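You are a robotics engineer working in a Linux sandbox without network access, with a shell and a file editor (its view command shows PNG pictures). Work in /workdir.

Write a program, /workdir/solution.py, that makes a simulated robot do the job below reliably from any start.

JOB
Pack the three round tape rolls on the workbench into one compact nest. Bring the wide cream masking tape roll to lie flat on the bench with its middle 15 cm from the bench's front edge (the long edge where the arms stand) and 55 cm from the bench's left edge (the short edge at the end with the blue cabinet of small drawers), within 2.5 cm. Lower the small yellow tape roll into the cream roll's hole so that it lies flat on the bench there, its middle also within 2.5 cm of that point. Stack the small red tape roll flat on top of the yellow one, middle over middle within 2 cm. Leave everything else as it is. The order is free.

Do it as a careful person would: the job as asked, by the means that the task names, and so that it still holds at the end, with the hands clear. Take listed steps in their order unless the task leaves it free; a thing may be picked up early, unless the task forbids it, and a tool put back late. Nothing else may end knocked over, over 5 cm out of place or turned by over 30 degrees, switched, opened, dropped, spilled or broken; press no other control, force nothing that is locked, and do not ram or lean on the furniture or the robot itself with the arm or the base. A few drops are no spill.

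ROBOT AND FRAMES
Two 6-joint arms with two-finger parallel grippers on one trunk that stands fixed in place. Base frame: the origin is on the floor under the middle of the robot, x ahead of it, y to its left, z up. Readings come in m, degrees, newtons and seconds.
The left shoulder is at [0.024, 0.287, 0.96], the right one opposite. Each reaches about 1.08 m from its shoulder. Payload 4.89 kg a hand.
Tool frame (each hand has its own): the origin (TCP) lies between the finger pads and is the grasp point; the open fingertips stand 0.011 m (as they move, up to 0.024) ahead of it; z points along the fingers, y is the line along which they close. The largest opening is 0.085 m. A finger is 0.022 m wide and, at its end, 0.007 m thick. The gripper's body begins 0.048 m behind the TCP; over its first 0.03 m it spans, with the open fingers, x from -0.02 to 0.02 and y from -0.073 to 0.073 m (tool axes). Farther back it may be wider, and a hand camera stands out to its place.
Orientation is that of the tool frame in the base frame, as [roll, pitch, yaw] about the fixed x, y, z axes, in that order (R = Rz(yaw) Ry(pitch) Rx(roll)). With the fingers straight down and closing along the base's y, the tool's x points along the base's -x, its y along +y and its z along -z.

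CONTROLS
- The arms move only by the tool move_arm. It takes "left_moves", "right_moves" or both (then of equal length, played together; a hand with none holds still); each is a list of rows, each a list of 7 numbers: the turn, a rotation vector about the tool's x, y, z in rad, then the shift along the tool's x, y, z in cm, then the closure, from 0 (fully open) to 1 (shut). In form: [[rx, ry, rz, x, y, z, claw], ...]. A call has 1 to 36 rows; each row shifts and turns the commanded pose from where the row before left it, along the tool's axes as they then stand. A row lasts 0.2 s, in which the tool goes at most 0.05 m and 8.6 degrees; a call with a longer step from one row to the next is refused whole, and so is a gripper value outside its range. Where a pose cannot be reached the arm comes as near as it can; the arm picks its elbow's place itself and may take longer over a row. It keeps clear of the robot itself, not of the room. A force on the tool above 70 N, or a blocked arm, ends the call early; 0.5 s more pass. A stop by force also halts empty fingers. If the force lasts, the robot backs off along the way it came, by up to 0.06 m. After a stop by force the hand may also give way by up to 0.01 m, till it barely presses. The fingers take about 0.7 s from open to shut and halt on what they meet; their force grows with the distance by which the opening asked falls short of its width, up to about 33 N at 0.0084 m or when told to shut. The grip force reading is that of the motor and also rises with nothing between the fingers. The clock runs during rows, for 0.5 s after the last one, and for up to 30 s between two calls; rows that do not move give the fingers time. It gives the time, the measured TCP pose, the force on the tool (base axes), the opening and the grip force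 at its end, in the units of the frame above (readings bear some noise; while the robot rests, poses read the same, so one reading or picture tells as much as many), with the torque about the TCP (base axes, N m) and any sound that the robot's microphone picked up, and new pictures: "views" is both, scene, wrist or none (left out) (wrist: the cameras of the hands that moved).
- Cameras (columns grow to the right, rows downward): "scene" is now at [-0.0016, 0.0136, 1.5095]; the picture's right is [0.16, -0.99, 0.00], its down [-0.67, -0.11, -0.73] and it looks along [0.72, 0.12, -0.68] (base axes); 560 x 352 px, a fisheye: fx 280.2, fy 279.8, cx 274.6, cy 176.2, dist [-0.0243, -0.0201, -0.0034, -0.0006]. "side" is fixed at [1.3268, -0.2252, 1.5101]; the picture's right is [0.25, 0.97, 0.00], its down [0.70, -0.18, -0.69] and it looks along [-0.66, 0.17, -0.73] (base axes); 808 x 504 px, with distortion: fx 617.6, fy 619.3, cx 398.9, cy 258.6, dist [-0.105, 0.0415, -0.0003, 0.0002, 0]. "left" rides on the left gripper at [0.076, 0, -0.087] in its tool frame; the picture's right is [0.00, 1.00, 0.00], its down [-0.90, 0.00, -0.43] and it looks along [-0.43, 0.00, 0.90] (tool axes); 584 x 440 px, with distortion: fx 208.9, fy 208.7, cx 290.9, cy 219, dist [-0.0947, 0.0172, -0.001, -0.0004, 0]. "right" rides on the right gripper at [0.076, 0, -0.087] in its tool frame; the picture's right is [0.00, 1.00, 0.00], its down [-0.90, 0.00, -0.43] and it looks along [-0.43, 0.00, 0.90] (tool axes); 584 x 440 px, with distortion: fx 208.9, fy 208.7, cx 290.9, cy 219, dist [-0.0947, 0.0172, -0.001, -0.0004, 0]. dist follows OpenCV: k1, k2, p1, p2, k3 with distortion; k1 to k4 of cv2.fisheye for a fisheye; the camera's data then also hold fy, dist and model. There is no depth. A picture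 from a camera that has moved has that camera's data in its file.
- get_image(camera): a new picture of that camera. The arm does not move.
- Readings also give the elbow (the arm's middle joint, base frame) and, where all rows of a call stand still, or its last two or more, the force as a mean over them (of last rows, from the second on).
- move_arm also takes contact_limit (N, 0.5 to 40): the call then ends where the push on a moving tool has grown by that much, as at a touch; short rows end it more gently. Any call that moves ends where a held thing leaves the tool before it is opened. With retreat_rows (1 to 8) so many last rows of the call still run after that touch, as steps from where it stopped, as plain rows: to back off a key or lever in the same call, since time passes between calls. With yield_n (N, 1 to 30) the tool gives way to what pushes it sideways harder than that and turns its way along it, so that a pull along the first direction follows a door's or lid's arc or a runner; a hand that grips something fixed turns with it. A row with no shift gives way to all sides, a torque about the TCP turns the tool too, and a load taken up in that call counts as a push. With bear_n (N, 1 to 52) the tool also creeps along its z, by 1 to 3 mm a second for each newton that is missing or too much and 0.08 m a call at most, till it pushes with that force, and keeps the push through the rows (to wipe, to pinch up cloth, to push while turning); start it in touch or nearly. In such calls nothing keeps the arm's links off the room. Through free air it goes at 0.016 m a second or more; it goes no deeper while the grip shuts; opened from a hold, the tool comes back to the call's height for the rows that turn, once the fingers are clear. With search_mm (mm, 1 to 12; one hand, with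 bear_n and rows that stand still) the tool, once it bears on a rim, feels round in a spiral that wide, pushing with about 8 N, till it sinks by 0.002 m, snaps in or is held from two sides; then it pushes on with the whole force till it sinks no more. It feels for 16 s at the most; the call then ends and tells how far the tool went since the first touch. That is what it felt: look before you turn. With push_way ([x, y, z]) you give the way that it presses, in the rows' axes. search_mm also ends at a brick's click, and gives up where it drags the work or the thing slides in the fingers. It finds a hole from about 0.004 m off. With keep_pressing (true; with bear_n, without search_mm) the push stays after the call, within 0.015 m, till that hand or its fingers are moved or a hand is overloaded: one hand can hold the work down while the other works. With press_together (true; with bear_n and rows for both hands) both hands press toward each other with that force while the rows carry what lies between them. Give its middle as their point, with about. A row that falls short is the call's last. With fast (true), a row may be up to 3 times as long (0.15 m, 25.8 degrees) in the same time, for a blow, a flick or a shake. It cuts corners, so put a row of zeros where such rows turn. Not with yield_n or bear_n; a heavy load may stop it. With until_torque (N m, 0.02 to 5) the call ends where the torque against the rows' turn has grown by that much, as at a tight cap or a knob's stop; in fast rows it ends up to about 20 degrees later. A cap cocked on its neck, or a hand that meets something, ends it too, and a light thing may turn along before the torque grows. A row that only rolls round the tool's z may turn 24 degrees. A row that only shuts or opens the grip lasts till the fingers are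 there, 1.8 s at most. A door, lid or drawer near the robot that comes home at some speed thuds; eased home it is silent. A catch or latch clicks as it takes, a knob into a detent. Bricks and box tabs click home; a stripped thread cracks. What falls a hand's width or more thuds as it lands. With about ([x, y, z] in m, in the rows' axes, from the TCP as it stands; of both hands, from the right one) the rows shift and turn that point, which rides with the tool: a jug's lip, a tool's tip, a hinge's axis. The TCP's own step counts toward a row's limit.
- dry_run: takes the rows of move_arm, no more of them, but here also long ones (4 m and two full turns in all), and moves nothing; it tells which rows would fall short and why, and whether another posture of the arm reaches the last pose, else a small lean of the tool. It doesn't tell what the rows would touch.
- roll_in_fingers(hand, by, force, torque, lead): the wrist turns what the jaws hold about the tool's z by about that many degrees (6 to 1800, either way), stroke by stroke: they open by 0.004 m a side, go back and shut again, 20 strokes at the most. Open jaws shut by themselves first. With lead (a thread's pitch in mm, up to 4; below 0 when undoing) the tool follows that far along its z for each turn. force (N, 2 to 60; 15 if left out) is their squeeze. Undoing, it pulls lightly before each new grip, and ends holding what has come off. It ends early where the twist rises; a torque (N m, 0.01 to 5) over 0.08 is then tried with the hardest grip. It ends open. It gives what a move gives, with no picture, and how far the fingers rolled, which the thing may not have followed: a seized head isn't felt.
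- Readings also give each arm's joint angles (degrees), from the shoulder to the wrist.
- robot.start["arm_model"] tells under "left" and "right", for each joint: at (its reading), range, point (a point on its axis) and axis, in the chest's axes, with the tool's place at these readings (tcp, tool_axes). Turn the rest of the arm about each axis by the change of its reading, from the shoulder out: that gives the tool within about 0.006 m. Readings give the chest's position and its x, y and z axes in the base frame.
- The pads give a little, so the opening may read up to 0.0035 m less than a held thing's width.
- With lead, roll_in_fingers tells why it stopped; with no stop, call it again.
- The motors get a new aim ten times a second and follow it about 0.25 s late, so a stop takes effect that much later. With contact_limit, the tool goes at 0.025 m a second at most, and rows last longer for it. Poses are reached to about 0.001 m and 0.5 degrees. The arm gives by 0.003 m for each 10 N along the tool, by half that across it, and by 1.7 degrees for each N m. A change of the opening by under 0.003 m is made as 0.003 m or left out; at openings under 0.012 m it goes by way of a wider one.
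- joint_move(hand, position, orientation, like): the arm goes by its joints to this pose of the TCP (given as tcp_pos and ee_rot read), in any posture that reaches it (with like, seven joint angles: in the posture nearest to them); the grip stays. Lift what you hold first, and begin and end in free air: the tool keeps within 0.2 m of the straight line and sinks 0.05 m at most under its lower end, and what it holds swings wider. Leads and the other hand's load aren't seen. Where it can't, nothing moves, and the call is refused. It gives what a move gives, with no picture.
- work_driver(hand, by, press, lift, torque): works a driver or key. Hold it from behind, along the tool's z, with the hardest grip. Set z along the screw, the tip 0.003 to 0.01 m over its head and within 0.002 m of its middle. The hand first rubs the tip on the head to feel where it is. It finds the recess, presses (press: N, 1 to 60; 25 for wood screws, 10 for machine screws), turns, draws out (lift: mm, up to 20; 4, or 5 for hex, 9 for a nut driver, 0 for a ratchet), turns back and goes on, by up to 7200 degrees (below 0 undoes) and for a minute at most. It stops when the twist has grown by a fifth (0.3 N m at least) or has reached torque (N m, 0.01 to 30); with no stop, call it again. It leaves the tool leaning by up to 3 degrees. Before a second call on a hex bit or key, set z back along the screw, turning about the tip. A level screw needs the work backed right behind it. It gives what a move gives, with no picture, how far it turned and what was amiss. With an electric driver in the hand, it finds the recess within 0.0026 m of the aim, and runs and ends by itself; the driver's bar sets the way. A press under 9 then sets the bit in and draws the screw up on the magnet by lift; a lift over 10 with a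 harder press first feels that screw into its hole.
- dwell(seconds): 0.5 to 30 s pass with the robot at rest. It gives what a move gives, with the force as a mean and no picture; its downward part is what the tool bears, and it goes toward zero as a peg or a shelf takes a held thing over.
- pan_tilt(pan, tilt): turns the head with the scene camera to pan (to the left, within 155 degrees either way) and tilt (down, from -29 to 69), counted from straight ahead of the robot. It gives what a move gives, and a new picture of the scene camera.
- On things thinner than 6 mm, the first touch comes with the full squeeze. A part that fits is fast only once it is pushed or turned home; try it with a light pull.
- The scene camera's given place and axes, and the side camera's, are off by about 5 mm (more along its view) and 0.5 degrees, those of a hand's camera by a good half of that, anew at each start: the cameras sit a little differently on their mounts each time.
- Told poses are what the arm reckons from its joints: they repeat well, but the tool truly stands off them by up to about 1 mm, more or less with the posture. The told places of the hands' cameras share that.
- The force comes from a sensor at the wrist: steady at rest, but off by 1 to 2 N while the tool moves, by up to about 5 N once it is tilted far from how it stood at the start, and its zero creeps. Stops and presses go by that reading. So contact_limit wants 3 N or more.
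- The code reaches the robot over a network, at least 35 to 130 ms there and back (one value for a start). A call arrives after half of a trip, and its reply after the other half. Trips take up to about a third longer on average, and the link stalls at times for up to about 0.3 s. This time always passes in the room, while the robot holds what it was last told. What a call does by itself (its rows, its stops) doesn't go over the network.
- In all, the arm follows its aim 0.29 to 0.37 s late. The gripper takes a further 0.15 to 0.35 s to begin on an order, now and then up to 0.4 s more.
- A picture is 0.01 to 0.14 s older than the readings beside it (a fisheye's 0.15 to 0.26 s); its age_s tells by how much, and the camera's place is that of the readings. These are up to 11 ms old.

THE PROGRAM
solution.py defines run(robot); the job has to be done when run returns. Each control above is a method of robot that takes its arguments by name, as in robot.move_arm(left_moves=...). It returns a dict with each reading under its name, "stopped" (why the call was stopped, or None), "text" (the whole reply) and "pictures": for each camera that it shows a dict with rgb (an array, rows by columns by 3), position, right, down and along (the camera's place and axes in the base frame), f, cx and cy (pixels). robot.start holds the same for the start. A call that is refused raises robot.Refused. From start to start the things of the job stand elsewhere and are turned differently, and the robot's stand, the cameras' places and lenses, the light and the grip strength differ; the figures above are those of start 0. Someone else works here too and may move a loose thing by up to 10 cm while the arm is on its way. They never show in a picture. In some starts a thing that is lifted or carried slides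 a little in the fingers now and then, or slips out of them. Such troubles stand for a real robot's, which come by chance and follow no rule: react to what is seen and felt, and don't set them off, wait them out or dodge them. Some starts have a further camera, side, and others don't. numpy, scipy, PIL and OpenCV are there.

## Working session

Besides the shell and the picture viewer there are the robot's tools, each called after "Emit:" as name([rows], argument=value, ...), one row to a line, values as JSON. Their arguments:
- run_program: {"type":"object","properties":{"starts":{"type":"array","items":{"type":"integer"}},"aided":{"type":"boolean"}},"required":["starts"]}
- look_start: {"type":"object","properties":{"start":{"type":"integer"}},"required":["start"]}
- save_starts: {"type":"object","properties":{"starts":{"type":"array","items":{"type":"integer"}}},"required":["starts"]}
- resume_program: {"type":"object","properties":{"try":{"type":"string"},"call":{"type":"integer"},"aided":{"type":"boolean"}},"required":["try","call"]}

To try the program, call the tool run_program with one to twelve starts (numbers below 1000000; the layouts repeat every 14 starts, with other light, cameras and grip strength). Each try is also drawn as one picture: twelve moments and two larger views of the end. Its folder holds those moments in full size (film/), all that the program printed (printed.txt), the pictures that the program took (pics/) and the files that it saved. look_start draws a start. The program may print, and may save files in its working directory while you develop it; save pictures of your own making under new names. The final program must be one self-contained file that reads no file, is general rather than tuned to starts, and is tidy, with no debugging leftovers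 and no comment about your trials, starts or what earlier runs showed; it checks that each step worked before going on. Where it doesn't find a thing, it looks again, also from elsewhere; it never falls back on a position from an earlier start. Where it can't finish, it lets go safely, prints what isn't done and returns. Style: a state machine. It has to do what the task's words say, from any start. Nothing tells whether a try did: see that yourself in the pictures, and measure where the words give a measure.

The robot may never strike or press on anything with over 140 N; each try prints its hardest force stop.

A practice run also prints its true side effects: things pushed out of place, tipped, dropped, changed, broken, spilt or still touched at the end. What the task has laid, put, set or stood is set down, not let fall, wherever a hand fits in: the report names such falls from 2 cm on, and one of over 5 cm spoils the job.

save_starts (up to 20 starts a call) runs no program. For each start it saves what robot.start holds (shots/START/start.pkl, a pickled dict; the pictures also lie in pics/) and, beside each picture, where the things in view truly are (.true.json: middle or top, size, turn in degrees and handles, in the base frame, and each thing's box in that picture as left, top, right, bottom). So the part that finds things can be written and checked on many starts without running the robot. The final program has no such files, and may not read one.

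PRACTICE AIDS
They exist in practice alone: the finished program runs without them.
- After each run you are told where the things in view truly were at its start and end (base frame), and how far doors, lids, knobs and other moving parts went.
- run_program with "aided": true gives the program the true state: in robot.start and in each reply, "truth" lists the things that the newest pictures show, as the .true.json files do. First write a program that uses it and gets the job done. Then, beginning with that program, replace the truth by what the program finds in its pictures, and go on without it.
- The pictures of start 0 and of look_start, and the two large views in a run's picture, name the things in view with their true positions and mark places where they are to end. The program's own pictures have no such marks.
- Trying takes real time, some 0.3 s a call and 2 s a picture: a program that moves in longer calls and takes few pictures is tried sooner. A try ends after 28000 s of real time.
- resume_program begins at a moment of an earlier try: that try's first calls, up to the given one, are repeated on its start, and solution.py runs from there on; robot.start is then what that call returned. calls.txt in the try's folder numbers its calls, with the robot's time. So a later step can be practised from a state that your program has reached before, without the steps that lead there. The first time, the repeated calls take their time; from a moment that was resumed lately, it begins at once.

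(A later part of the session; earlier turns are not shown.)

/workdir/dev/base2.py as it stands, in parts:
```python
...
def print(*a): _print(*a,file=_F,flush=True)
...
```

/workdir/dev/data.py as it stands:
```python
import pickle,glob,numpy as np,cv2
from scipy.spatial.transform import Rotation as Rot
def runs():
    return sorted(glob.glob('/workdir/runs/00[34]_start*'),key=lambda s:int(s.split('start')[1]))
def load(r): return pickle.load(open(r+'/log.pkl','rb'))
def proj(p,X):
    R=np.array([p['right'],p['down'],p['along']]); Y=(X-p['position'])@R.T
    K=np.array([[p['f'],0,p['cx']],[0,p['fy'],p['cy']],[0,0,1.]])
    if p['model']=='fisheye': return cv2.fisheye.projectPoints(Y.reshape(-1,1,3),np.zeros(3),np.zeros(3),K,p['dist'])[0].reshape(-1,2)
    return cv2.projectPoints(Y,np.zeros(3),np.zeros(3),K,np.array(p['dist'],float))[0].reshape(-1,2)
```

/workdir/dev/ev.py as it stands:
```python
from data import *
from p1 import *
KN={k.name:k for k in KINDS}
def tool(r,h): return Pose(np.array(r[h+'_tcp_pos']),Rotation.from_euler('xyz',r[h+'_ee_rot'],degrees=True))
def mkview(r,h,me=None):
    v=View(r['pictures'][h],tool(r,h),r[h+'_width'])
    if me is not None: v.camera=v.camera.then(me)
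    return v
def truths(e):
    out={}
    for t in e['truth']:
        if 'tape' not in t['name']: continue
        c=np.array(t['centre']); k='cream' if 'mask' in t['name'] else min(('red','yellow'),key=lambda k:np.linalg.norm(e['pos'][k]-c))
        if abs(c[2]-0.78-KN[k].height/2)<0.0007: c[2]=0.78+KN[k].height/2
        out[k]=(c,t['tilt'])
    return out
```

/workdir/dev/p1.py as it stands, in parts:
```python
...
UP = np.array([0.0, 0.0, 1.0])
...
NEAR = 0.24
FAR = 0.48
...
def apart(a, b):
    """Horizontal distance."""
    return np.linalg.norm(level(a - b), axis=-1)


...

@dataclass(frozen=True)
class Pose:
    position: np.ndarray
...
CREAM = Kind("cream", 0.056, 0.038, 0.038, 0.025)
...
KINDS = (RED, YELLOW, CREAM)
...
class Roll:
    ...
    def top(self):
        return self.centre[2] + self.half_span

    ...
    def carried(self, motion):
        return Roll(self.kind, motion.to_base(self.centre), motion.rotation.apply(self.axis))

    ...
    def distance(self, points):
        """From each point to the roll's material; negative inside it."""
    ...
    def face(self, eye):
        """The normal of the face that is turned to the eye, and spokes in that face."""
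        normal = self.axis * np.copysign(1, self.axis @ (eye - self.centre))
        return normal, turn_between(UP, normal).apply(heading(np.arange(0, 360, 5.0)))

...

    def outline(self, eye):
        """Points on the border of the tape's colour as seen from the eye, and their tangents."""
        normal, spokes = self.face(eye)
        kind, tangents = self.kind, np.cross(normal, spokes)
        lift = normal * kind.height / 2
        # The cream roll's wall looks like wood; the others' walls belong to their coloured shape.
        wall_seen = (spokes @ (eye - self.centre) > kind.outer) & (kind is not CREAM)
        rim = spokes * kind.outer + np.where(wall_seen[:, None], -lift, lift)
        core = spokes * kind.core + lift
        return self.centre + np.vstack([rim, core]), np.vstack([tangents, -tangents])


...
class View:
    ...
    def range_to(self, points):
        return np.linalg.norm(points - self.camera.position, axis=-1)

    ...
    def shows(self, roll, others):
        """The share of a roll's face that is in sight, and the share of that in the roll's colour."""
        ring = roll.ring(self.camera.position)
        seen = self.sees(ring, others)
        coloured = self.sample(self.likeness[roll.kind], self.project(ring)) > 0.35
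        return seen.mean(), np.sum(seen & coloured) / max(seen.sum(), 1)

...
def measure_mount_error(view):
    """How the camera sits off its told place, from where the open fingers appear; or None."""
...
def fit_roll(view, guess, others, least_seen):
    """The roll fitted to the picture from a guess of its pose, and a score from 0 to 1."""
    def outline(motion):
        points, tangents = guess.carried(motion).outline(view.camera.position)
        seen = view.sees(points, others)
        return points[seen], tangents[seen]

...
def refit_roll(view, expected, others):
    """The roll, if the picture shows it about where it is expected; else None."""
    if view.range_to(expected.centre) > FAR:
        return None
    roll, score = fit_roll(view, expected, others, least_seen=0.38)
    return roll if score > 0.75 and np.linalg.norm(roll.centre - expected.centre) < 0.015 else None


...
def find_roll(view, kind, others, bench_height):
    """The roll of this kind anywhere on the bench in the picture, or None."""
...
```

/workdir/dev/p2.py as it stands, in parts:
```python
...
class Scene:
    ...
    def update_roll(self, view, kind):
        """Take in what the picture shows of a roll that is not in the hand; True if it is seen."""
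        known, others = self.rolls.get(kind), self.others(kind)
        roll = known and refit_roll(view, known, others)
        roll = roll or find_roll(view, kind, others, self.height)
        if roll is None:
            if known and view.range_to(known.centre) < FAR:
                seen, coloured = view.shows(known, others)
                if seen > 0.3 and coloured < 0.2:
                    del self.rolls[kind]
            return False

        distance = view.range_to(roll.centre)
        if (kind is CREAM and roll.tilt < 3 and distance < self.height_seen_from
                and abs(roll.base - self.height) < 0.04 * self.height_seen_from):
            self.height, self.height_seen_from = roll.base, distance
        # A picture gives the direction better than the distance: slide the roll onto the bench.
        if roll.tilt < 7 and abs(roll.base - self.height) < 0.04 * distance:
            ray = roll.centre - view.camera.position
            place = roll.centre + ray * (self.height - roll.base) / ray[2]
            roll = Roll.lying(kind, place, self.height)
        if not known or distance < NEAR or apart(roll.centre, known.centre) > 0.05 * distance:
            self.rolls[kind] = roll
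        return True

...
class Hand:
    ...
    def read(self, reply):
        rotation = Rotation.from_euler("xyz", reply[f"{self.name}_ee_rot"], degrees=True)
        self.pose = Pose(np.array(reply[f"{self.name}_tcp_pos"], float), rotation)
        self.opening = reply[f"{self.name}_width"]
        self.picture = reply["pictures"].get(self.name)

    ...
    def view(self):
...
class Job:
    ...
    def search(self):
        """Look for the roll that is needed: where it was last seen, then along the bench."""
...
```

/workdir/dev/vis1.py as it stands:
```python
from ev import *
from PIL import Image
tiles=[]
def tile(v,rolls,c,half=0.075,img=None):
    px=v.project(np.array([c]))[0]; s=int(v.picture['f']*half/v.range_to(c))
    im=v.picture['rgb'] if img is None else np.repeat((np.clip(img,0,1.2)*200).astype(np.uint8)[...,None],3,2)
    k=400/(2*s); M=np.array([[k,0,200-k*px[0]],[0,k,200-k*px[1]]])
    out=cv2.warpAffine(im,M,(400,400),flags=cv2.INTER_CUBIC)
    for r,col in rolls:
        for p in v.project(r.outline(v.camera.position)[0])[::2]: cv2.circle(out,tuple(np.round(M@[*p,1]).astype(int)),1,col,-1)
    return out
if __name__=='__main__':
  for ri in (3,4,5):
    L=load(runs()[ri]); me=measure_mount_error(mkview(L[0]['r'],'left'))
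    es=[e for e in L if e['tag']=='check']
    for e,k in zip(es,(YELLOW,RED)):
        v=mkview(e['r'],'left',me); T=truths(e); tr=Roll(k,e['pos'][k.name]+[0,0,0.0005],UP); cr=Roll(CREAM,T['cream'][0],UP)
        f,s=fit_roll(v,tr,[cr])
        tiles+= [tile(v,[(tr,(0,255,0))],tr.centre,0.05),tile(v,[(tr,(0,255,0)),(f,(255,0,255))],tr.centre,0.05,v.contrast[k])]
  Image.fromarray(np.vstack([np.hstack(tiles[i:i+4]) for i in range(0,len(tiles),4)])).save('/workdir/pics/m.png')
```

Emit:
run_program(starts=[0], aided=true)

```text
start 0: the program ran to its end; ended at 303 s after 187 calls; force stops 0; side effects: none; picture: runs/006_start0/film.png
truly, at the start (base frame, m): masking tape middle [0.882, -0.026, 0.792], turned 61.0 degrees; workbench front strip top [0.855, -0.1, 0.78], turned -90.0 degrees; insulating tape middle [0.876, -0.17, 0.789], turned 173.0 degrees; insulating tape middle [0.862, -0.303, 0.789], turned -136.0 degrees
truly, at the end (base frame, m): masking tape middle [0.883, 0.205, 0.792], turned 62.0 degrees; workbench front strip top [0.855, -0.1, 0.78], turned -90.0 degrees; insulating tape middle [0.88, 0.199, 0.789], turned 165.0 degrees; insulating tape middle [0.882, 0.202, 0.808], turned -140.0 degrees; tester spring contact middle [1.026, 0.215, 0.79], slid to -0.0 (shut 0.0, open 0.002); tester key middle [1.045, 0.166, 0.807], slid to -0.0 (shut 0.0, open 0.002); solder wire dispenser middle [1.026, 0.344, 0.788], turned -87.0 degrees; parts tester middle [1.064, 0.19, 0.793], turned -90.0 degrees; old 100 F capacitor c10 middle [1.044, -0.003, 0.786], turned -71.0 degrees; old 100 F capacitor c11 middle [1.047, -0.01, 0.786], turned -71.0 degrees; brown power board middle [1.041, -0.035, 0.792], turned to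 -0.0 degrees (shut -12.0, open 35.0); brown headphone board middle [1.07, 0.002, 0.786], turned to 0.0 degrees (shut -30.0, open 30.0); four-wire ribbon middle [1.058, -0.029, 0.788], turned to 0.0 degrees (shut -35.0, open 5.0); solder chamber middle [1.161, 0.289, 0.801], turned 90.0 degrees; tweezers leg middle [1.013, 0.542, 0.783], turned to -0.0 degrees (shut 0.0, open 4.0); tweezers middle [1.018, 0.531, 0.783], turned -86.0 degrees
truly, parts that move: brown power board turns from -12 (shut) to 35 (open) degrees: -0 at the start, -0 to -0 on the way, -0 at the end; four-wire ribbon turns from -35 (shut) to 5 (open) degrees: 0 at the start, 0 to 0 on the way, 0 at the end; brown headphone board turns from -30 (shut) to 30 (open) degrees: 0 at the start, 0 to 0 on the way, 0 at the end; nippers handle turns from 0 (shut) to 21 (open) degrees: -0 at the start, -0 to -0 on the way, -0 at the end; volume wheel turns from 0 (shut) to 240 (open) degrees: -0 at the start, -0 to -0 on the way, -0 at the end; tweezers leg turns from 0 (shut) to 4 (open) degrees: -0 at the start, -0 to -0 on the way, -0 at the end; vice jaw slides from 0 (shut) to 8 (open) mm: -0 at the start, -0 to -0 on the way, -0 at the end; tester spring contact slides from 0 (shut) to 2 (open) mm: -0 at the start, -0 to -0 on the way, -0 at the end
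No hand can take the yellow roll as it seems to lie; looking again.
The red roll cannot go to its place now; setting it aside.
No hand can take the yellow roll as it seems to lie; looking again.
The red roll cannot go to its place now; setting it aside.
No hand can take the yellow roll as it seems to lie; looking again.
No hand can take the yellow roll as it seems to lie; looking again.
The red roll cannot go to its place now; setting it aside.
No hand can take the yellow roll as it seems to lie; looking again.
Done: the three rolls are nested at the goal.
```

```bash
cd /workdir; head -90 runs/006_start0/log.txt | cut -c1-200
```

```text
   look 0 r (780.0 -149.8 999.8) w85.1 | r* err(-1.3 -0.6 0.5) tilt 0/0 | y* err(-1.6 -0.8 0.5) tilt 0/0 | c* err(-0.6 -1.3 -1.4) tilt 0/0
   look 1 l (759.8 520.1 998.2) w85.1 | r | y | c
   look 2 l (845.6 551.8 997.8) w85.1 | r | y | c
14.6 survey -> PLAN goal [0.8805055  0.20135786 0.        ] height 0.7781 cpu 0.4
14.6 plan -> APPROACH left cream NEST at (881.4 -27.3 790.6) ang [-89.  12.  -0.] w 20 open 43 cpu 0.3
   look 3 l (835.9 -23.0 882.8) w42.8 | r | y | c* err(-0.5 -1.6 0.5) tilt 0/0
   look 4 l (834.9 -23.9 845.1) w42.8 | r | y | c* err(-0.3 -1.8 0.6) tilt 0/0
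23.4 approach -> GRIP  cpu 0.2
   look 5 l (836.0 -24.4 810.1) w42.8 | r | y | c* err(-0.2 -1.4 0.5) tilt 0/0
29.1 grip -> CARRY  cpu 0.1
   look 6 l (835.9 -24.1 847.8) w19.6 | r | y | cH err(-0.3 -1.1 0.3) tilt 0/0
31.0 carry -> CARRY  cpu 0.1
   look 7 l (834.5 204.3 848.4) w19.6 | r | y | cH err(-0.7 -0.7 -0.1) tilt 0/0
35.0 carry -> CARRY  cpu 0.1
35.0 carry -> LOWER  cpu 0.0
     stop stopped in row 13 (left hand): the force F [0.7, -0.1, -0.1] w 0.0196
38.3 lower -> RELEASE bottom 0.2 cpu 0.0
39.8 release -> INSPECT  cpu 0.0
   look 8 l (880.6 201.0 900.9) w85.1 | r | y* err(-1.6 -0.8 0.5) tilt 0/0 | c* err(0.5 -0.1 0.5) tilt 0/0
46.7 inspect -> PLAN  cpu 0.1
46.7 plan -> APPROACH right yellow aside at (874.4 -170.8 789.5) ang [17. -0. -0.] w 62 open 85 cpu 0.3
   look 9 r (873.6 -170.9 878.0) w85.1 | r* err(-0.4 -0.4 0.5) tilt 0/0 | y* err(-0.6 -0.7 0.5) tilt 0/0 | c* err(0.5 -0.1 0.5) tilt 0/0
   look 10 r (875.4 -170.6 837.5) w85.1 | r* err(-0.3 0.1 0.5) tilt 0/0 | y* err(-0.1 -0.5 0.5) tilt 0/0 | c
56.8 approach -> PLAN  cpu 0.5
56.8 plan -> APPROACH right yellow aside at (779.9 -191.5 789.5) ang [18. -0. -0.] w 62 open 85 cpu 0.4
   look 11 r (779.6 -191.0 877.5) w85.1 | r* err(-0.3 0.1 0.5) tilt 0/0 | y* err(-0.9 -0.5 0.5) tilt 0/0 | c
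   look 12 r (779.9 -191.8 838.3) w85.1 | r* err(-1.1 -0.1 0.5) tilt 0/0 | y* err(-0.5 -0.5 0.5) tilt 0/0 | c
63.4 approach -> GRIP  cpu 1.0
   look 13 r (779.4 -191.0 801.7) w85.1 | r | y* err(-0.6 -0.6 0.5) tilt 0/0 | c
70.1 grip -> CARRY  cpu 0.5
   look 14 r (779.3 -191.1 840.3) w61.9 | r* err(-1.1 -0.3 0.5) tilt 0/0 | yH err(0.7 -0.1 -0.9) tilt 0/0 | c
72.0 carry -> CARRY  cpu 0.4
   look 15 r (809.5 0.2 839.7) w61.9 | r | yH err(0.3 0.4 -1.1) tilt 0/0 | c
76.0 carry -> CARRY  cpu 0.4
76.0 carry -> LOWER  cpu 0.0
     stop stopped in row 12 (right hand): the forc F [0.7, 0.5, 1.5] w 0.0619
79.5 lower -> RELEASE bottom -1.4 cpu 0.0
81.2 release -> INSPECT  cpu 0.0
   look 16 r (810.9 0.6 900.2) w85.1 | r | y* err(-0.7 -0.0 0.5) tilt 0/0 | c
85.7 inspect -> PLAN  cpu 0.2
85.7 plan -> APPROACH left yellow NEST at (809.3 -0.0 789.5) ang [-29.  -0.  -0.] w 17 open 35 cpu 0.4
   look 17 l (820.7 19.5 887.1) w35.5 | r | y* err(0.1 -0.5 0.5) tilt 0/0 | c* err(0.5 -0.1 0.5) tilt 0/0
   look 18 l (820.7 18.7 845.5) w35.5 | r | y* err(0.2 -0.4 0.5) tilt 0/0 | c* err(0.5 -0.1 0.5) tilt 0/0
99.3 approach -> GRIP  cpu 0.2
   look 19 l (820.5 19.1 812.1) w35.5 | r | y* err(0.2 -0.5 0.5) tilt 0/0 | c
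104.6 grip -> CARRY  cpu 0.4
   look 20 l (820.7 19.2 849.4) w16.3 | r | yH err(0.8 -0.6 -0.0) tilt 0/0 | c* err(0.5 -0.1 0.5) tilt 0/0
106.6 carry -> CARRY  cpu 0.1
   look 21 l (892.2 221.5 850.5) w16.3 | r | yH err(0.2 -0.3 -1.0) tilt 0/0 | c* err(-0.1 -0.2 0.5) tilt 0/0
110.4 carry -> CARRY  cpu 0.1
110.4 carry -> LOWER  cpu 0.0
     stop stopped in row 8 (left hand): the force  F [0.0, 0.2, 0.1] w 0.0163
115.5 lower -> RELEASE bottom -1.4 cpu 0.0
117.0 release -> INSPECT  cpu 0.0
   look 22 l (880.1 195.8 899.8) w85.1 | r | y* err(4.2 -1.0 -6.8) tilt 10/0 | c* err(0.5 -0.1 0.5) tilt 0/0
122.5 inspect -> PLAN  cpu 0.1
122.5 plan -> SEARCH  cpu 0.2
   look 23 l (846.6 231.7 900.5) w85.1 | r | y* err(0.1 -0.8 0.5) tilt 0/0 | c* err(0.8 -0.2 0.5) tilt 0/0
124.8 search -> PLAN  cpu 0.1
124.8 plan -> APPROACH right red aside at (860.9 -303.3 789.5) ang [ 8. -0. -0.] w 62 open 85 cpu 0.3
   look 24 r (860.6 -302.6 878.0) w85.1 | r* err(-0.8 -0.7 0.5) tilt 0/0 | y | c
   look 25 r (861.4 -303.8 837.2) w85.1 | r* err(-0.6 -0.4 0.5) tilt 0/0 | y | c
134.7 approach -> GRIP  cpu 0.8
   look 26 r (861.6 -303.2 801.8) w85.1 | r* err(-0.4 -0.5 0.5) tilt 0/0 | y | c
140.7 grip -> CARRY  cpu 0.1
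   look 27 r (861.6 -303.2 840.0) w61.6 | rH err(-0.1 -0.1 0.9) tilt 0/0 | y | c
142.7 carry -> CARRY  cpu 0.4
   look 28 r (809.0 -0.5 838.7) w61.6 | rH err(0.5 -0.5 -0.2) tilt 0/0 | y | c
147.8 carry -> CARRY  cpu 0.3
147.8 carry -> LOWER  cpu 0.0
     stop stopped in row 12 (right hand): the forc F [-0.1, -0.1, 2.2] w 0.0616
151.1 lower -> RELEASE bottom -0.5 cpu 0.0
152.6 release -> INSPECT  cpu 0.0
   look 29 r (809.2 -0.5 899.9) w85.1 | r* err(-0.1 -0.7 0.5) tilt 0/0 | y | c
157.5 inspect -> PLAN  cpu 0.1
157.5 plan -> APPROACH left red NEST at (808.9 -0.7 789.5) ang [-29.  -0.  -0.] w 62 open 85 cpu 0.4
   look 30 l (808.5 -0.9 882.7) w85.1 | r* err(0.6 -0.8 0.5) tilt 0/0 | y* err(0.1 -0.8 0.5) tilt 0/0 | c* err(0.8 -0.2 0.5) tilt 0/0
   look 31 l (809.3 -0.6 842.3) w85.1 | r* err(0.7 -0.8 0.5) tilt 0/0 | y | c* err(0.8 -0.2 0.5) tilt 0/0
169.0 approach -> GRIP  cpu 0.2
   look 32 l (809.8 -0.6 807.3) w85.1 | r* err(0.7 -0.6 0.5) tilt 0/0 | y | c
175.1 grip -> CARRY  cpu 0.3
   look 33 l (809.5 -0.7 844.9) w60.0 | rH err(0.5 -0.6 -0.0) tilt 0/0 | y | c* err(0.8 -0.2 0.5) tilt 0/0
177.1 carry -> CARRY  cpu 0.1
   look 34 l (883.0 202.0 845.9) w60.0 | rH err(0.6 -0.2 0.1) tilt 0/0 | y* err(2.2 -1.9 6.5) tilt 52/0 | c* err(0.4 -0.3 0.5) tilt 0/0
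180.9 carry -> CARRY  cpu 0.3
180.9 carry -> CARRY  cpu 0.0
   look 35 l (883.2 201.7 866.5) w60.0 | rH err(0.8 -0.2 -0.4) tilt 0/0 | y* err(6.3 -4.1 -11.2) tilt 16/0 | c* err(0.6 -0.3 0.5) tilt 0/0
183.2 carry -> CARRY  cpu 0.1
   look 36 l (819.7 349.2 845.1) w60.0 | rH err(0.6 -0.6 -0.9) tilt 0/0 | y | c
186.7 carry -> CARRY  cpu 0.4
```

```bash
cd /workdir/dev; cat > lk.py <<'E'
import sys,pickle
from ev import *
from vis1 import tile
from PIL import Image
def looks(run): return pickle.load(open('/workdir/runs/%s/log.pkl'%run,'rb'))['looks']
def lview(e): return mkview(e['r'],e['hand'],None if e['me'] is None else Pose(e['me'][0],Rotation.from_rotvec(e['me'][1])))
def lrolls(e): return {KN[k]:Roll(KN[k],*v) for k,v in e['rolls'].items()}
if __name__=='__main__':
    L=looks(sys.argv[1]); k=KN[sys.argv[2]]; top=[];bot=[]
    for i in map(int,sys.argv[3:]):
        v=lview(L[i]); R=lrolls(L[i]); r=R.get(k) or lrolls(L[i-1])[k]
        top.append(tile(v,[],r.centre,0.07)); bot.append(tile(v,[(r,(255,0,255))],r.centre,0.07,v.contrast[k] if k is not CREAM else v.likeness[k]))
    Image.fromarray(np.vstack([np.hstack(top),np.hstack(bot)])).save('/workdir/pics/m.png')
E
python3 lk.py 006_start0 yellow 22 23 34 35; grep -n "y\* err" ../runs/006_start0/log.txt | grep -v "y\* err([^)]*) tilt 0/0" | cut -c1-150
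```

```text
55:   look 22 l (880.1 195.8 899.8) w85.1 | r | y* err(4.2 -1.0 -6.8) tilt 10/0 | c* err(0.5 -0.1 0.5) tilt 0/0
84:   look 34 l (883.0 202.0 845.9) w60.0 | rH err(0.6 -0.2 0.1) tilt 0/0 | y* err(2.2 -1.9 6.5) tilt 52/0 | c* err(0.4 -0.3 0.5) tilt 0/0
87:   look 35 l (883.2 201.7 866.5) w60.0 | rH err(0.8 -0.2 -0.4) tilt 0/0 | y* err(6.3 -4.1 -11.2) tilt 16/0 | c* err(0.6 -0.3 0.5) tilt 0/0
95:   look 37 l (820.8 350.1 900.0) w85.1 | r* err(1.1 0.5 0.5) tilt 0/0 | y* err(6.3 -4.1 -11.2) tilt 16/0 | c* err(0.6 -0.3 0.5) tilt 0/0
108:   look 43 l (883.3 201.4 845.0) w61.2 | rH err(0.4 -0.5 0.6) tilt 0/0 | y* err(6.2 0.8 -1.3) tilt 45/0 | c* err(0.7 0.1 0.5) tilt 0/0
111:   look 44 l (883.3 201.4 855.7) w61.2 | rH err(0.4 -0.4 0.9) tilt 0/0 | y* err(5.4 -0.2 -8.8) tilt 9/0 | c* err(0.6 0.1 0.5) tilt 0/0
119:   look 46 l (820.8 349.2 899.9) w85.1 | r* err(0.7 -0.7 0.5) tilt 0/0 | y* err(5.4 -0.2 -8.8) tilt 9/0 | c* err(0.6 0.1 0.5) tilt 0/0
122:   look 47 l (907.2 240.5 900.4) w85.1 | r* err(0.7 -0.5 0.5) tilt 0/0 | y* err(2.2 -2.7 -3.8) tilt 11/0 | c* err(0.9 0.2 0.5) tilt 0/0
135:   look 53 l (881.8 201.4 845.5) w60.0 | rH err(0.3 -0.4 -0.1) tilt 0/0 | y* err(5.7 0.6 0.8) tilt 48/0 | c* err(0.7 0.1 0.5) tilt 0/0
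138:   look 54 l (881.9 201.5 860.1) w60.0 | rH err(0.2 -0.4 0.4) tilt 0/0 | y* err(5.1 -1.0 -8.3) tilt 8/0 | c* err(0.2 0.1 0.5) tilt 0/0
146:   look 56 l (819.9 350.1 900.2) w85.1 | r* err(0.7 -0.4 0.5) tilt 0/0 | y* err(5.1 -1.0 -8.3) tilt 8/0 | c* err(0.2 0.1 0.5) tilt 0/0
```

View /workdir/pics/m.png

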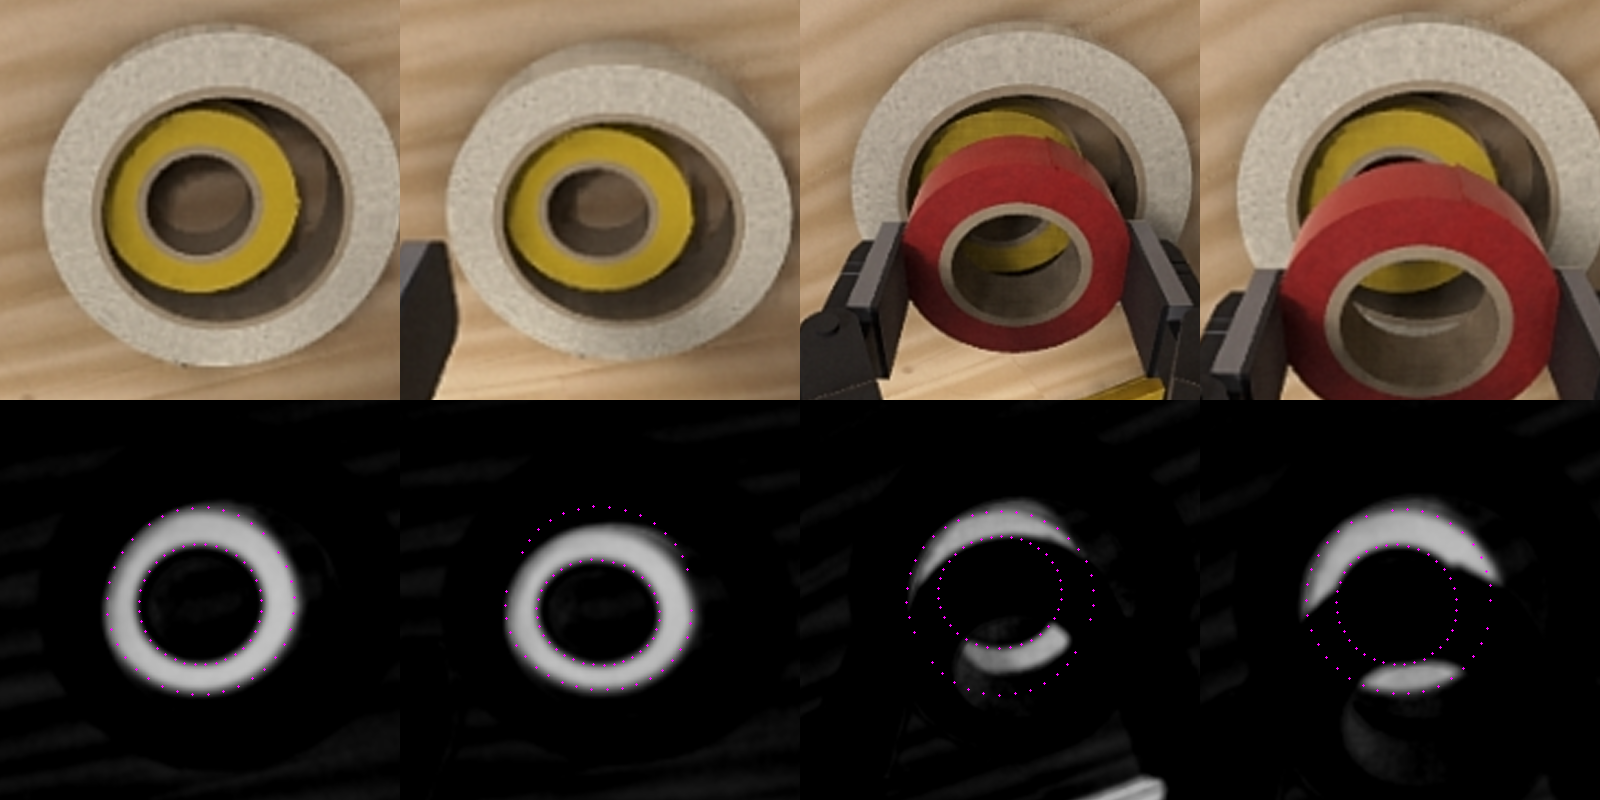

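```bash
cd /workdir; python3 - <<'E'
s=open('dev/p1.py').read()
a=s.index('    def outline(self, eye):'); b=s.index('@dataclass(frozen=True)\nclass Edge')
s=s[:a]+'''    def outline(self, eye, neighbours):
        """Points on the border of the tape's colour as seen from the eye, and their tangents."""
        normal, spokes = self.face(eye)
        kind, tangents = self.kind, np.cross(normal, spokes)
        lift = normal * kind.height / 2
        # The cream roll's wall looks like wood; the others' walls belong to their coloured shape,
        # except where they stand in the shadow of a neighbour.
        wall_seen = (spokes @ (eye - self.centre) > kind.outer) & (kind is not CREAM)
        rim = self.centre + spokes * kind.outer + np.where(wall_seen[:, None], -lift, lift)
        sharp = np.ones(len(rim), bool)
        for other in neighbours:
            sharp &= ~(wall_seen & (other.distance(rim) < 0.018) & (rim[:, 2] < other.top - 0.012))
        core = self.centre + spokes * kind.core + lift
        return np.vstack([rim[sharp], core]), np.vstack([tangents[sharp], -tangents])


'''+s[b:]
s=s.replace("guess.carried(motion).outline(view.camera.position)","guess.carried(motion).outline(view.camera.position, others)")
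open('dev/p1.py','w').write(s)
s=open('dev/vis1.py').read()
s=s.replace("r.outline(v.camera.position)","r.outline(v.camera.position,[])")
open('dev/vis1.py','w').write(s)
E
cd dev; cat > ev_nest.py <<'E'
from lk import *
import collections
out=collections.defaultdict(list)
def go(v,TR,name):
    for k in KINDS:
        tr=TR[k]; oth=[x for o,x in TR.items() if o is not k]
        seen,col=v.shows(tr,oth)
        if v.range_to(tr.centre)>NEAR or apart(tr.centre,TR[CREAM].centre)>0.01 or seen<0.38: continue
        if k is CREAM and min(apart(o.centre,tr.centre) for o in oth)>0.01: continue
        for d in ([0.003,-0.002,0.002],[-0.004,0.003,-0.001]):
            roll,s=fit_roll(v,replace(tr,centre=tr.centre+d),oth,0.3)
            e=[apart(roll.centre,tr.centre)*1e3,(roll.centre-tr.centre)[2]*1e3,roll.tilt,s,seen]
            out[k.name,'vis>.6' if seen>.6 else 'vis<.6'].append(e)
            if (e[0]>3 or abs(e[1])>4 or e[2]>3.5 or s<0.78) and d[0]>0: print(name,k.name,np.round(e,2))
for r in runs():
    L=load(r); me=measure_mount_error(mkview(L[0]['r'],'left'))
    for i,e in enumerate(L):
        if 'left' not in e['r']['pictures'] or e['tag'] not in('hover','low','up','check','lifted','carried'): continue
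        T=truths(e); go(mkview(e['r'],'left',me),{k:Roll(k,T[k.name][0] if k.name in T else e['pos'][k.name],UP) for k in KINDS},(r[-7:],i))
for run in sys.argv[1:]:
  for i,e in enumerate(looks(run)):
    R=lrolls(e); TR={}
    for k,r in R.items():
        ts=[np.array(t['centre']) for t in e['r']['truth'] if t['name']==('masking tape' if k is CREAM else 'insulating tape')]
        c=min(ts,key=lambda c:np.linalg.norm(c-r.centre),default=r.centre)
        TR[k]=Roll(k,c if np.linalg.norm(c-r.centre)<0.016 else r.centre,UP)
    if len(TR)==3: go(lview(e),TR,(run,i))
for h,o in sorted(out.items()): print('  ',h,len(o),'med',np.median(o,0).round(2),'max',np.abs(o)[:,:3].max(0).round(1),'smin',np.array(o)[:,3].min().round(2))
E
python3 ev_nest.py 006_start0
```

```text
('006_start0', 34) yellow [3.61 2.   0.   0.   0.46]
('006_start0', 35) yellow [2.54 6.25 4.12 0.95 0.56]
('006_start0', 43) yellow [3.61 2.   0.   0.   0.51]
('006_start0', 53) yellow [3.61 2.   0.   0.   0.51]
('006_start0', 62) yellow [3.61 2.   0.   0.   0.43]
   ('cream', 'vis<.6') 58 med [0.69 0.09 0.78 0.95 0.51] max [1.5 0.8 1.2] smin 0.85
   ('cream', 'vis>.6') 100 med [0.67 0.15 0.91 0.94 1.  ] max [1.6 1.1 1.9] smin 0.78
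   ('red', 'vis<.6') 26 med [0.63 0.46 0.77 0.92 0.58] max [1.5 1.4 2.3] smin 0.87
   ('red', 'vis>.6') 50 med [0.82 1.27 0.87 0.95 1.  ] max [1.9 2.9 1.8] smin 0.88
   ('yellow', 'vis<.6') 38 med [0.87 0.23 0.74 0.97 0.56] max [3.6 6.2 6.1] smin 0.0
   ('yellow', 'vis>.6') 58 med [0.84 0.16 0.49 1.   1.  ] max [1.4 1.6 1.1] smin 0.95
```

```bash
cd /workdir; python3 - <<'E'
s=open('dev/p2.py').read()
a=s.index("        roll = known and refit_roll(view, known, others)"); b=s.index("        distance = view.range_to(roll.centre)")
s=s[:a]+'''        in_range = known and view.range_to(known.centre) < FAR
        seen, coloured = view.shows(known, others) if in_range else (0, 0)
        if 0.1 < seen < 0.6 and coloured > 0.7:
            return True     # too hidden to be measured, but what shows of it is where it was
        roll = refit_roll(view, known, others) if in_range else None
        roll = roll or find_roll(view, kind, others, self.height)
        if roll is None:
            if seen > 0.3 and coloured < 0.2:
                del self.rolls[kind]
            return False

'''+s[b:]
open('dev/p2.py','w').write(s)
s=open('dev/p1.py').read()
s=s.replace('''    if view.range_to(expected.centre) > FAR:
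        return None
''','')
open('dev/p1.py','w').write(s)
E
cat dev/p1.py dev/p2.py dev/log_wrap.py > solution.py
cat > dev/brief.py <<'E'
import sys,re,glob
for pat in sys.argv[1:]:
  for d in sorted(glob.glob('/workdir/runs/'+pat)):
    print('==',d.split('/')[-1])
    for l in open(d+'/log.txt'):
        l=l.rstrip()
        if l.startswith('   look'):
            bad=[m.group(0) for m in re.finditer(r'(\w[H*]) err\(([^)]*)\) tilt (\d+)/(\d+)',l) if max(abs(float(x)) for x in m.group(2).split())>(3 if m.group(1)[1]=='H' else 5) or abs(int(m.group(3))-int(m.group(4)))>4]
            if bad: print('    ',l.split('|')[0].strip(),bad)
        elif re.search(r'survey|plan ->|search|after_|give_up|height|approach -> PLAN|grip -> (INSPECT|RELEASE)|lower -> CARRY',l): print(re.sub(r' cpu.*','',l))
        elif 'lower ->' in l and abs(float(l.split('bottom')[1].split()[0])%19-9.5)<6.5: print(l)
E
```

```text
(no output)
```

Emit:
run_program(starts=[0,2,5,10], aided=true)

```text
start 0: the program ran to its end; ended at 255 s after 151 calls; force stops 0; side effects: none; picture: runs/007_start0/film.png
truly, at the start (base frame, m): masking tape middle [0.882, -0.026, 0.792], turned 61.0 degrees; workbench front strip top [0.855, -0.1, 0.78], turned -90.0 degrees; insulating tape middle [0.876, -0.17, 0.789], turned 173.0 degrees; insulating tape middle [0.862, -0.303, 0.789], turned -136.0 degrees
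truly, at the end (base frame, m): masking tape middle [0.88, 0.201, 0.792], turned 59.0 degrees; workbench front strip top [0.855, -0.1, 0.78], turned -90.0 degrees; insulating tape middle [0.884, 0.208, 0.789], turned 179.0 degrees; insulating tape middle [0.884, 0.203, 0.808], turned -112.0 degrees; tester spring contact middle [1.026, 0.215, 0.79], slid to -0.0 (shut 0.0, open 0.002); tester key middle [1.045, 0.166, 0.807], slid to -0.0 (shut 0.0, open 0.002); solder wire dispenser middle [1.026, 0.344, 0.788], turned -87.0 degrees; parts tester middle [1.064, 0.19, 0.793], turned -90.0 degrees; old 100 F capacitor c10 middle [1.044, -0.003, 0.786], turned -71.0 degrees; old 100 F capacitor c11 middle [1.047, -0.01, 0.786], turned -71.0 degrees; brown power board middle [1.041, -0.035, 0.792], turned to -0.0 degrees (shut -12.0, open 35.0); brown headphone board middle [1.07, 0.002, 0.786], turned to 0.0 degrees (shut -30.0, open 30.0); four-wire ribbon middle [1.058, -0.029, 0.788], turned to 0.0 degrees (shut -35.0, open 5.0); solder chamber middle [1.161, 0.289, 0.801], turned 90.0 degrees; tweezers leg middle [1.013, 0.542, 0.783], turned to -0.0 degrees (shut 0.0, open 4.0); tweezers middle [1.018, 0.531, 0.783], turned -86.0 degrees
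truly, parts that move: brown power board turns from -12 (shut) to 35 (open) degrees: -0 at the start, -0 to -0 on the way, -0 at the end; four-wire ribbon turns from -35 (shut) to 5 (open) degrees: 0 at the start, 0 to 0 on the way, 0 at the end; brown headphone board turns from -30 (shut) to 30 (open) degrees: 0 at the start, 0 to 0 on the way, 0 at the end; nippers handle turns from 0 (shut) to 21 (open) degrees: -0 at the start, -0 to -0 on the way, -0 at the end; volume wheel turns from 0 (shut) to 240 (open) degrees: -0 at the start, -0 to -0 on the way, -0 at the end; tweezers leg turns from 0 (shut) to 4 (open) degrees: -0 at the start, -0 to -0 on the way, -0 at the end; vice jaw slides from 0 (shut) to 8 (open) mm: -0 at the start, -0 to -0 on the way, -0 at the end; tester spring contact slides from 0 (shut) to 2 (open) mm: -0 at the start, -0 to -0 on the way, -0 at the end
The yellow roll: it is not seen where it was.
The red roll: it slipped out of the fingers.
The red roll: it slipped out of the fingers.
Done: the three rolls are nested at the goal.

start 2: the program ran to its end; ended at 203 s after 115 calls; force stops 0; side effects: none; picture: runs/007_start2/film.png
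truly, at the start (base frame, m): masking tape middle [0.806, 0.009, 0.792], turned 88.0 degrees; workbench front strip top [0.755, -0.1, 0.78], turned -90.0 degrees; insulating tape middle [0.825, -0.127, 0.789], turned -98.0 degrees; insulating tape middle [0.838, -0.317, 0.789], turned 107.0 degrees; tester spring contact middle [0.926, 0.215, 0.79], slid to -0.0 (shut 0.0, open 0.002); tester key middle [0.945, 0.166, 0.807], slid to -0.0 (shut 0.0, open 0.002); parts tester middle [0.964, 0.19, 0.793], turned -90.0 degrees; solder wire dispenser middle [0.926, 0.344, 0.788], turned -87.0 degrees; brown power board middle [0.941, -0.035, 0.792], turned to -0.0 degrees (shut -12.0, open 35.0); brown headphone board middle [0.97, 0.002, 0.786], turned to 0.0 degrees (shut -30.0, open 30.0); four-wire ribbon middle [0.958, -0.029, 0.788], turned to 0.0 degrees (shut -35.0, open 5.0); solder chamber middle [1.061, 0.289, 0.801], turned 90.0 degrees; soldering iron middle [0.969, -0.199, 0.797], turned -89.0 degrees; tweezers leg middle [0.913, 0.542, 0.783], turned to -0.0 degrees (shut 0.0, open 4.0); tweezers middle [0.918, 0.531, 0.783], turned -86.0 degrees
truly, at the end (base frame, m): masking tape middle [0.784, 0.198, 0.792], turned 89.0 degrees; workbench front strip top [0.755, -0.1, 0.78], turned -90.0 degrees; insulating tape middle [0.78, 0.191, 0.789], turned -103.0 degrees; insulating tape middle [0.782, 0.194, 0.808], turned 107.0 degrees; tester spring contact middle [0.926, 0.215, 0.79], slid to -0.0 (shut 0.0, open 0.002); tester key middle [0.945, 0.166, 0.807], slid to -0.0 (shut 0.0, open 0.002); solder wire dispenser middle [0.926, 0.344, 0.788], turned -87.0 degrees; parts tester middle [0.964, 0.19, 0.793], turned -90.0 degrees; brown power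 board middle [0.941, -0.035, 0.792], turned to -0.0 degrees (shut -12.0, open 35.0); brown headphone board middle [0.97, 0.002, 0.786], turned to 0.0 degrees (shut -30.0, open 30.0); four-wire ribbon middle [0.958, -0.029, 0.788], turned to 0.0 degrees (shut -35.0, open 5.0); solder chamber middle [1.061, 0.289, 0.801], turned 90.0 degrees; tweezers leg middle [0.913, 0.542, 0.783], turned to -0.0 degrees (shut 0.0, open 4.0); tweezers middle [0.918, 0.531, 0.783], turned -86.0 degrees
truly, parts that move: tester spring contact slides from 0 (shut) to 2 (open) mm: -0 at the start, -0 to -0 on the way, -0 at the end; tester key slides from 0 (shut) to 2 (open) mm: -0 at the start, -0 to -0 on the way, -0 at the end; brown power board turns from -12 (shut) to 35 (open) degrees: -0 at the start, -0 to -0 on the way, -0 at the end; brown headphone board turns from -30 (shut) to 30 (open) degrees: 0 at the start, 0 to 0 on the way, 0 at the end; four-wire ribbon turns from -35 (shut) to 5 (open) degrees: 0 at the start, 0 to 0 on the way, 0 at the end; tweezers leg turns from 0 (shut) to 4 (open) degrees: -0 at the start, -0 to -0 on the way, -0 at the end; volume wheel turns from 0 (shut) to 240 (open) degrees: -0 at the start, -0 to -0 on the way, -0 at the end; screwdriver bit turns from 0 (shut) to 360 (open) degrees: -0 at the start, -0 to -0 on the way, 0 at the end
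The cream roll: it is not seen where it was.
Done: the three rolls are nested at the goal.

start 5: the program ran to its end; ended at 190 s after 112 calls; force stops 0; side effects: none; picture: runs/007_start5/film.png
truly, at the start (base frame, m): masking tape middle [0.864, 0.065, 0.792], turned -7.0 degrees; workbench front strip top [0.805, -0.05, 0.78], turned -90.0 degrees; insulating tape middle [0.896, -0.069, 0.789], turned -151.0 degrees; insulating tape middle [0.855, -0.262, 0.789], turned -42.0 degrees; tester key middle [0.995, 0.216, 0.807], slid to -0.0 (shut 0.0, open 0.002)
truly, at the end (base frame, m): masking tape middle [0.833, 0.252, 0.792], turned -6.0 degrees; workbench front strip top [0.805, -0.05, 0.78], turned -90.0 degrees; insulating tape middle [0.829, 0.246, 0.789], turned -145.0 degrees; insulating tape middle [0.83, 0.249, 0.808], turned -45.0 degrees; tester spring contact middle [0.976, 0.265, 0.79], slid to -0.0 (shut 0.0, open 0.002); tester key middle [0.995, 0.216, 0.807], slid to -0.0 (shut 0.0, open 0.002); solder wire dispenser middle [0.976, 0.394, 0.788], turned -87.0 degrees; parts tester middle [1.014, 0.24, 0.793], turned -90.0 degrees; old 100 F capacitor c10 middle [0.994, 0.047, 0.785], turned -71.0 degrees; old 100 F capacitor c11 middle [0.996, 0.04, 0.785], turned -71.0 degrees; brown power board middle [0.991, 0.015, 0.792], turned to -0.0 degrees (shut -12.0, open 35.0); brown headphone board middle [1.02, 0.052, 0.786], turned to 0.0 degrees (shut -30.0, open 30.0); four-wire ribbon middle [1.008, 0.021, 0.788], turned to 0.0 degrees (shut -35.0, open 5.0); solder chamber middle [1.111, 0.339, 0.801], turned 90.0 degrees; tweezers leg middle [0.963, 0.592, 0.783], turned to -0.0 degrees (shut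 0.0, open 4.0)
truly, parts that move: tester key slides from 0 (shut) to 2 (open) mm: -0 at the start, -0 to -0 on the way, -0 at the end; brown power board turns from -12 (shut) to 35 (open) degrees: -0 at the start, -0 to -0 on the way, -0 at the end; four-wire ribbon turns from -35 (shut) to 5 (open) degrees: 0 at the start, 0 to 0 on the way, 0 at the end; brown headphone board turns from -30 (shut) to 30 (open) degrees: 0 at the start, 0 to 0 on the way, 0 at the end; nippers handle turns from 0 (shut) to 21 (open) degrees: -0 at the start, -0 to -0 on the way, -0 at the end; volume wheel turns from 0 (shut) to 240 (open) degrees: -0 at the start, -0 to -0 on the way, -0 at the end; tweezers leg turns from 0 (shut) to 4 (open) degrees: -0 at the start, -0 to -0 on the way, -0 at the end; desoldering gun switch turns from -12 (shut) to 12 (open) degrees: -12 at the start, -12 to -12 on the way, -12 at the end
Done: the three rolls are nested at the goal.

start 10: the program ran to its end; ended at 193 s after 115 calls; force stops 0; side effects: none; picture: runs/007_start10/film.png
truly, at the start (base frame, m): masking tape middle [0.815, 0.05, 0.792], turned -90.0 degrees; workbench front strip top [0.755, -0.05, 0.78], turned -90.0 degrees; insulating tape middle [0.842, -0.093, 0.789], turned 0.0 degrees; insulating tape middle [0.834, -0.241, 0.789], turned -102.0 degrees; solder wire dispenser middle [0.926, 0.394, 0.788], turned -87.0 degrees; tester key middle [0.945, 0.216, 0.807], slid to -0.0 (shut 0.0, open 0.002); parts tester middle [0.964, 0.24, 0.793], turned -90.0 degrees; tweezers leg middle [0.913, 0.592, 0.783], turned to -0.0 degrees (shut 0.0, open 4.0); tweezers middle [0.918, 0.581, 0.783], turned -86.0 degrees; solder chamber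 middle [1.061, 0.339, 0.801], turned 90.0 degrees; desoldering gun switch middle [1.094, 0.402, 0.823], turned to -12.0 degrees (shut -12.0, open 12.0); old 100 F capacitor c10 middle [0.944, 0.047, 0.786], turned -71.0 degrees; board brush middle [0.965, 0.637, 0.788], turned -90.0 degrees; old 100 F capacitor c11 middle [0.947, 0.04, 0.786], turned -71.0 degrees; iron temperature key middle [0.97, -0.223, 0.812], slid to -0.0 (shut 0.0, open 0.001); brown headphone board middle [0.97, 0.052, 0.786], turned to 0.0 degrees (shut -30.0, open 30.0)
truly, at the end (base frame, m): masking tape middle [0.781, 0.249, 0.792], turned -90.0 degrees; workbench front strip top [0.755, -0.05, 0.78], turned -90.0 degrees; insulating tape middle [0.777, 0.242, 0.789], turned 3.0 degrees; insulating tape middle [0.777, 0.245, 0.808], turned -102.0 degrees; tester key middle [0.945, 0.216, 0.807], slid to -0.0 (shut 0.0, open 0.002); solder wire dispenser middle [0.926, 0.394, 0.788], turned -87.0 degrees; parts tester middle [0.964, 0.24, 0.793], turned -90.0 degrees; old 100 F capacitor c10 middle [0.944, 0.047, 0.785], turned -71.0 degrees; old 100 F capacitor c11 middle [0.946, 0.04, 0.785], turned -71.0 degrees; brown power board middle [0.941, 0.015, 0.792], turned to -0.0 degrees (shut -12.0, open 35.0); brown headphone board middle [0.97, 0.052, 0.786], turned to 0.0 degrees (shut -30.0, open 30.0); four-wire ribbon middle [0.958, 0.021, 0.788], turned to 0.0 degrees (shut -35.0, open 5.0); solder chamber middle [1.061, 0.339, 0.801], turned 90.0 degrees
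truly, parts that move: tester key slides from 0 (shut) to 2 (open) mm: -0 at the start, -0 to -0 on the way, -0 at the end; tweezers leg turns from 0 (shut) to 4 (open) degrees: -0 at the start, -0 to -0 on the way, -0 at the end; desoldering gun switch turns from -12 (shut) to 12 (open) degrees: -12 at the start, -12 to -12 on the way, -12 at the end; iron temperature key slides from 0 (shut) to 1 (open) mm: -0 at the start, -0 to -0 on the way, -0 at the end; brown headphone board turns from -30 (shut) to 30 (open) degrees: 0 at the start, 0 to 0 on the way, 0 at the end; brown power board turns from -12 (shut) to 35 (open) degrees: -0 at the start, -0 to -0 on the way, -0 at the end; four-wire ribbon turns from -35 (shut) to 5 (open) degrees: 0 at the start, 0 to 0 on the way, 0 at the end; vice jaw slides from 0 (shut) to 8 (open) mm: -0 at the start, -0 to -0 on the way, -0 at the end
The cream roll: it is not seen where it was.
Done: the three rolls are nested at the goal.
```

```bash
cd /workdir; python3 dev/brief.py '007_*'
```

```text
== 007_start0
14.4 survey -> PLAN goal [0.87995075 0.2024029  0.        ] height 0.7779
14.4 plan -> APPROACH left cream NEST at (881.4 -27.4 790.4) ang [-89.  12.  -0.] w 20 open 43
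47.7 plan -> APPROACH right yellow aside at (874.4 -170.9 789.5) ang [17. -0. -0.] w 62 open 85
80.9 plan -> APPROACH left yellow NEST at (810.3 0.3 789.3) ang [-29.  -0.  -0.] w 17 open 35
93.9 approach -> PLAN 
93.9 plan -> SEARCH 
105.8 search -> PLAN 
105.8 plan -> APPROACH right yellow aside at (869.2 -56.9 789.3) ang [24. -0. -0.] w 62 open 85
131.6 plan -> APPROACH left yellow NEST at (808.7 -0.9 789.3) ang [-29.  -0.  -0.] w 17 open 35
165.7 plan -> APPROACH right red aside at (861.6 -303.7 789.3) ang [ 8. -0. -0.] w 62 open 85
186.8 after_slip -> RELEASE 
193.0 plan -> APPROACH right red aside at (847.0 -222.9 789.3) ang [14. -0. -0.] w 62 open 85
210.2 after_slip -> RELEASE 
216.6 plan -> APPROACH left red NEST at (820.0 -77.2 789.3) ang [42. -0. -0.] w 17 open 35
252.5 plan -> WITHDRAW 
height 0.7797556539547732
== 007_start10
12.0 survey -> PLAN goal [0.7791635  0.24655555 0.        ] height 0.7814
12.0 plan -> APPROACH left cream NEST at (812.8 47.8 793.9) ang [-116.   -0.   -0.] w 20 open 43
22.1 approach -> PLAN 
22.1 plan -> SEARCH 
29.5 search -> PLAN 
29.5 plan -> APPROACH left cream NEST at (734.4 8.9 792.4) ang [-31.  -0.  -0.] w 20 open 43
58.3 plan -> APPROACH right yellow aside at (839.1 -92.5 789.5) ang [23. -0. -0.] w 62 open 85
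90.2 plan -> APPROACH left yellow NEST at (731.1 0.0 789.4) ang [-32.  -0.  -0.] w 17 open 35
126.3 plan -> APPROACH right red aside at (834.1 -243.8 789.4) ang [13. -0. -0.] w 62 open 85
158.2 plan -> APPROACH left red NEST at (730.4 -0.1 789.4) ang [-32.  -0.  -0.] w 62 open 85
190.8 plan -> WITHDRAW 
height 0.7798602172171409
== 007_start2
14.9 survey -> PLAN goal [0.78098336 0.19614374 0.        ] height 0.7838
14.9 plan -> APPROACH left cream NEST at (807.6 6.5 796.3) ang [-119.   -0.   -0.] w 20 open 43
25.2 approach -> PLAN 
25.2 plan -> SEARCH 
33.2 search -> PLAN 
33.2 plan -> APPROACH left cream NEST at (805.4 10.3 793.1) ang [-29.  -0.  -0.] w 20 open 43
62.5 plan -> APPROACH right yellow aside at (827.8 -127.5 789.5) ang [21. -0. -0.] w 62 open 85
94.2 plan -> APPROACH left yellow NEST at (740.5 -0.9 789.6) ang [-32.  -0.  -0.] w 17 open 35
129.8 plan -> APPROACH right red aside at (840.6 -319.5 789.5) ang [-23.  -0.  -0.] w 62 open 85
166.0 plan -> APPROACH left red NEST at (740.1 -0.9 789.6) ang [-32.  -0.  -0.] w 62 open 85
200.7 plan -> WITHDRAW 
height 0.780075526588249
== 007_start5
12.3 survey -> PLAN goal [0.83171082 0.24981957 0.        ] height 0.7800
12.3 plan -> SEARCH 
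23.9 search -> PLAN 
23.9 plan -> APPROACH left cream NEST at (862.4 65.5 793.4) ang [-39.  -0.  -0.] w 20 open 43
53.6 plan -> APPROACH right yellow aside at (896.4 -68.0 789.5) ang [23. 12.  0.] w 62 open 85
84.0 plan -> APPROACH left yellow NEST at (779.7 -0.6 789.8) ang [-30.  -0.  -0.] w 17 open 35
121.4 plan -> APPROACH right red aside at (855.8 -261.5 789.5) ang [-19.  -0.  -0.] w 62 open 85
154.6 plan -> APPROACH left red NEST at (781.5 1.0 789.8) ang [-30.  -0.  -0.] w 62 open 85
187.7 plan -> WITHDRAW 
height 0.7802603719118815
```

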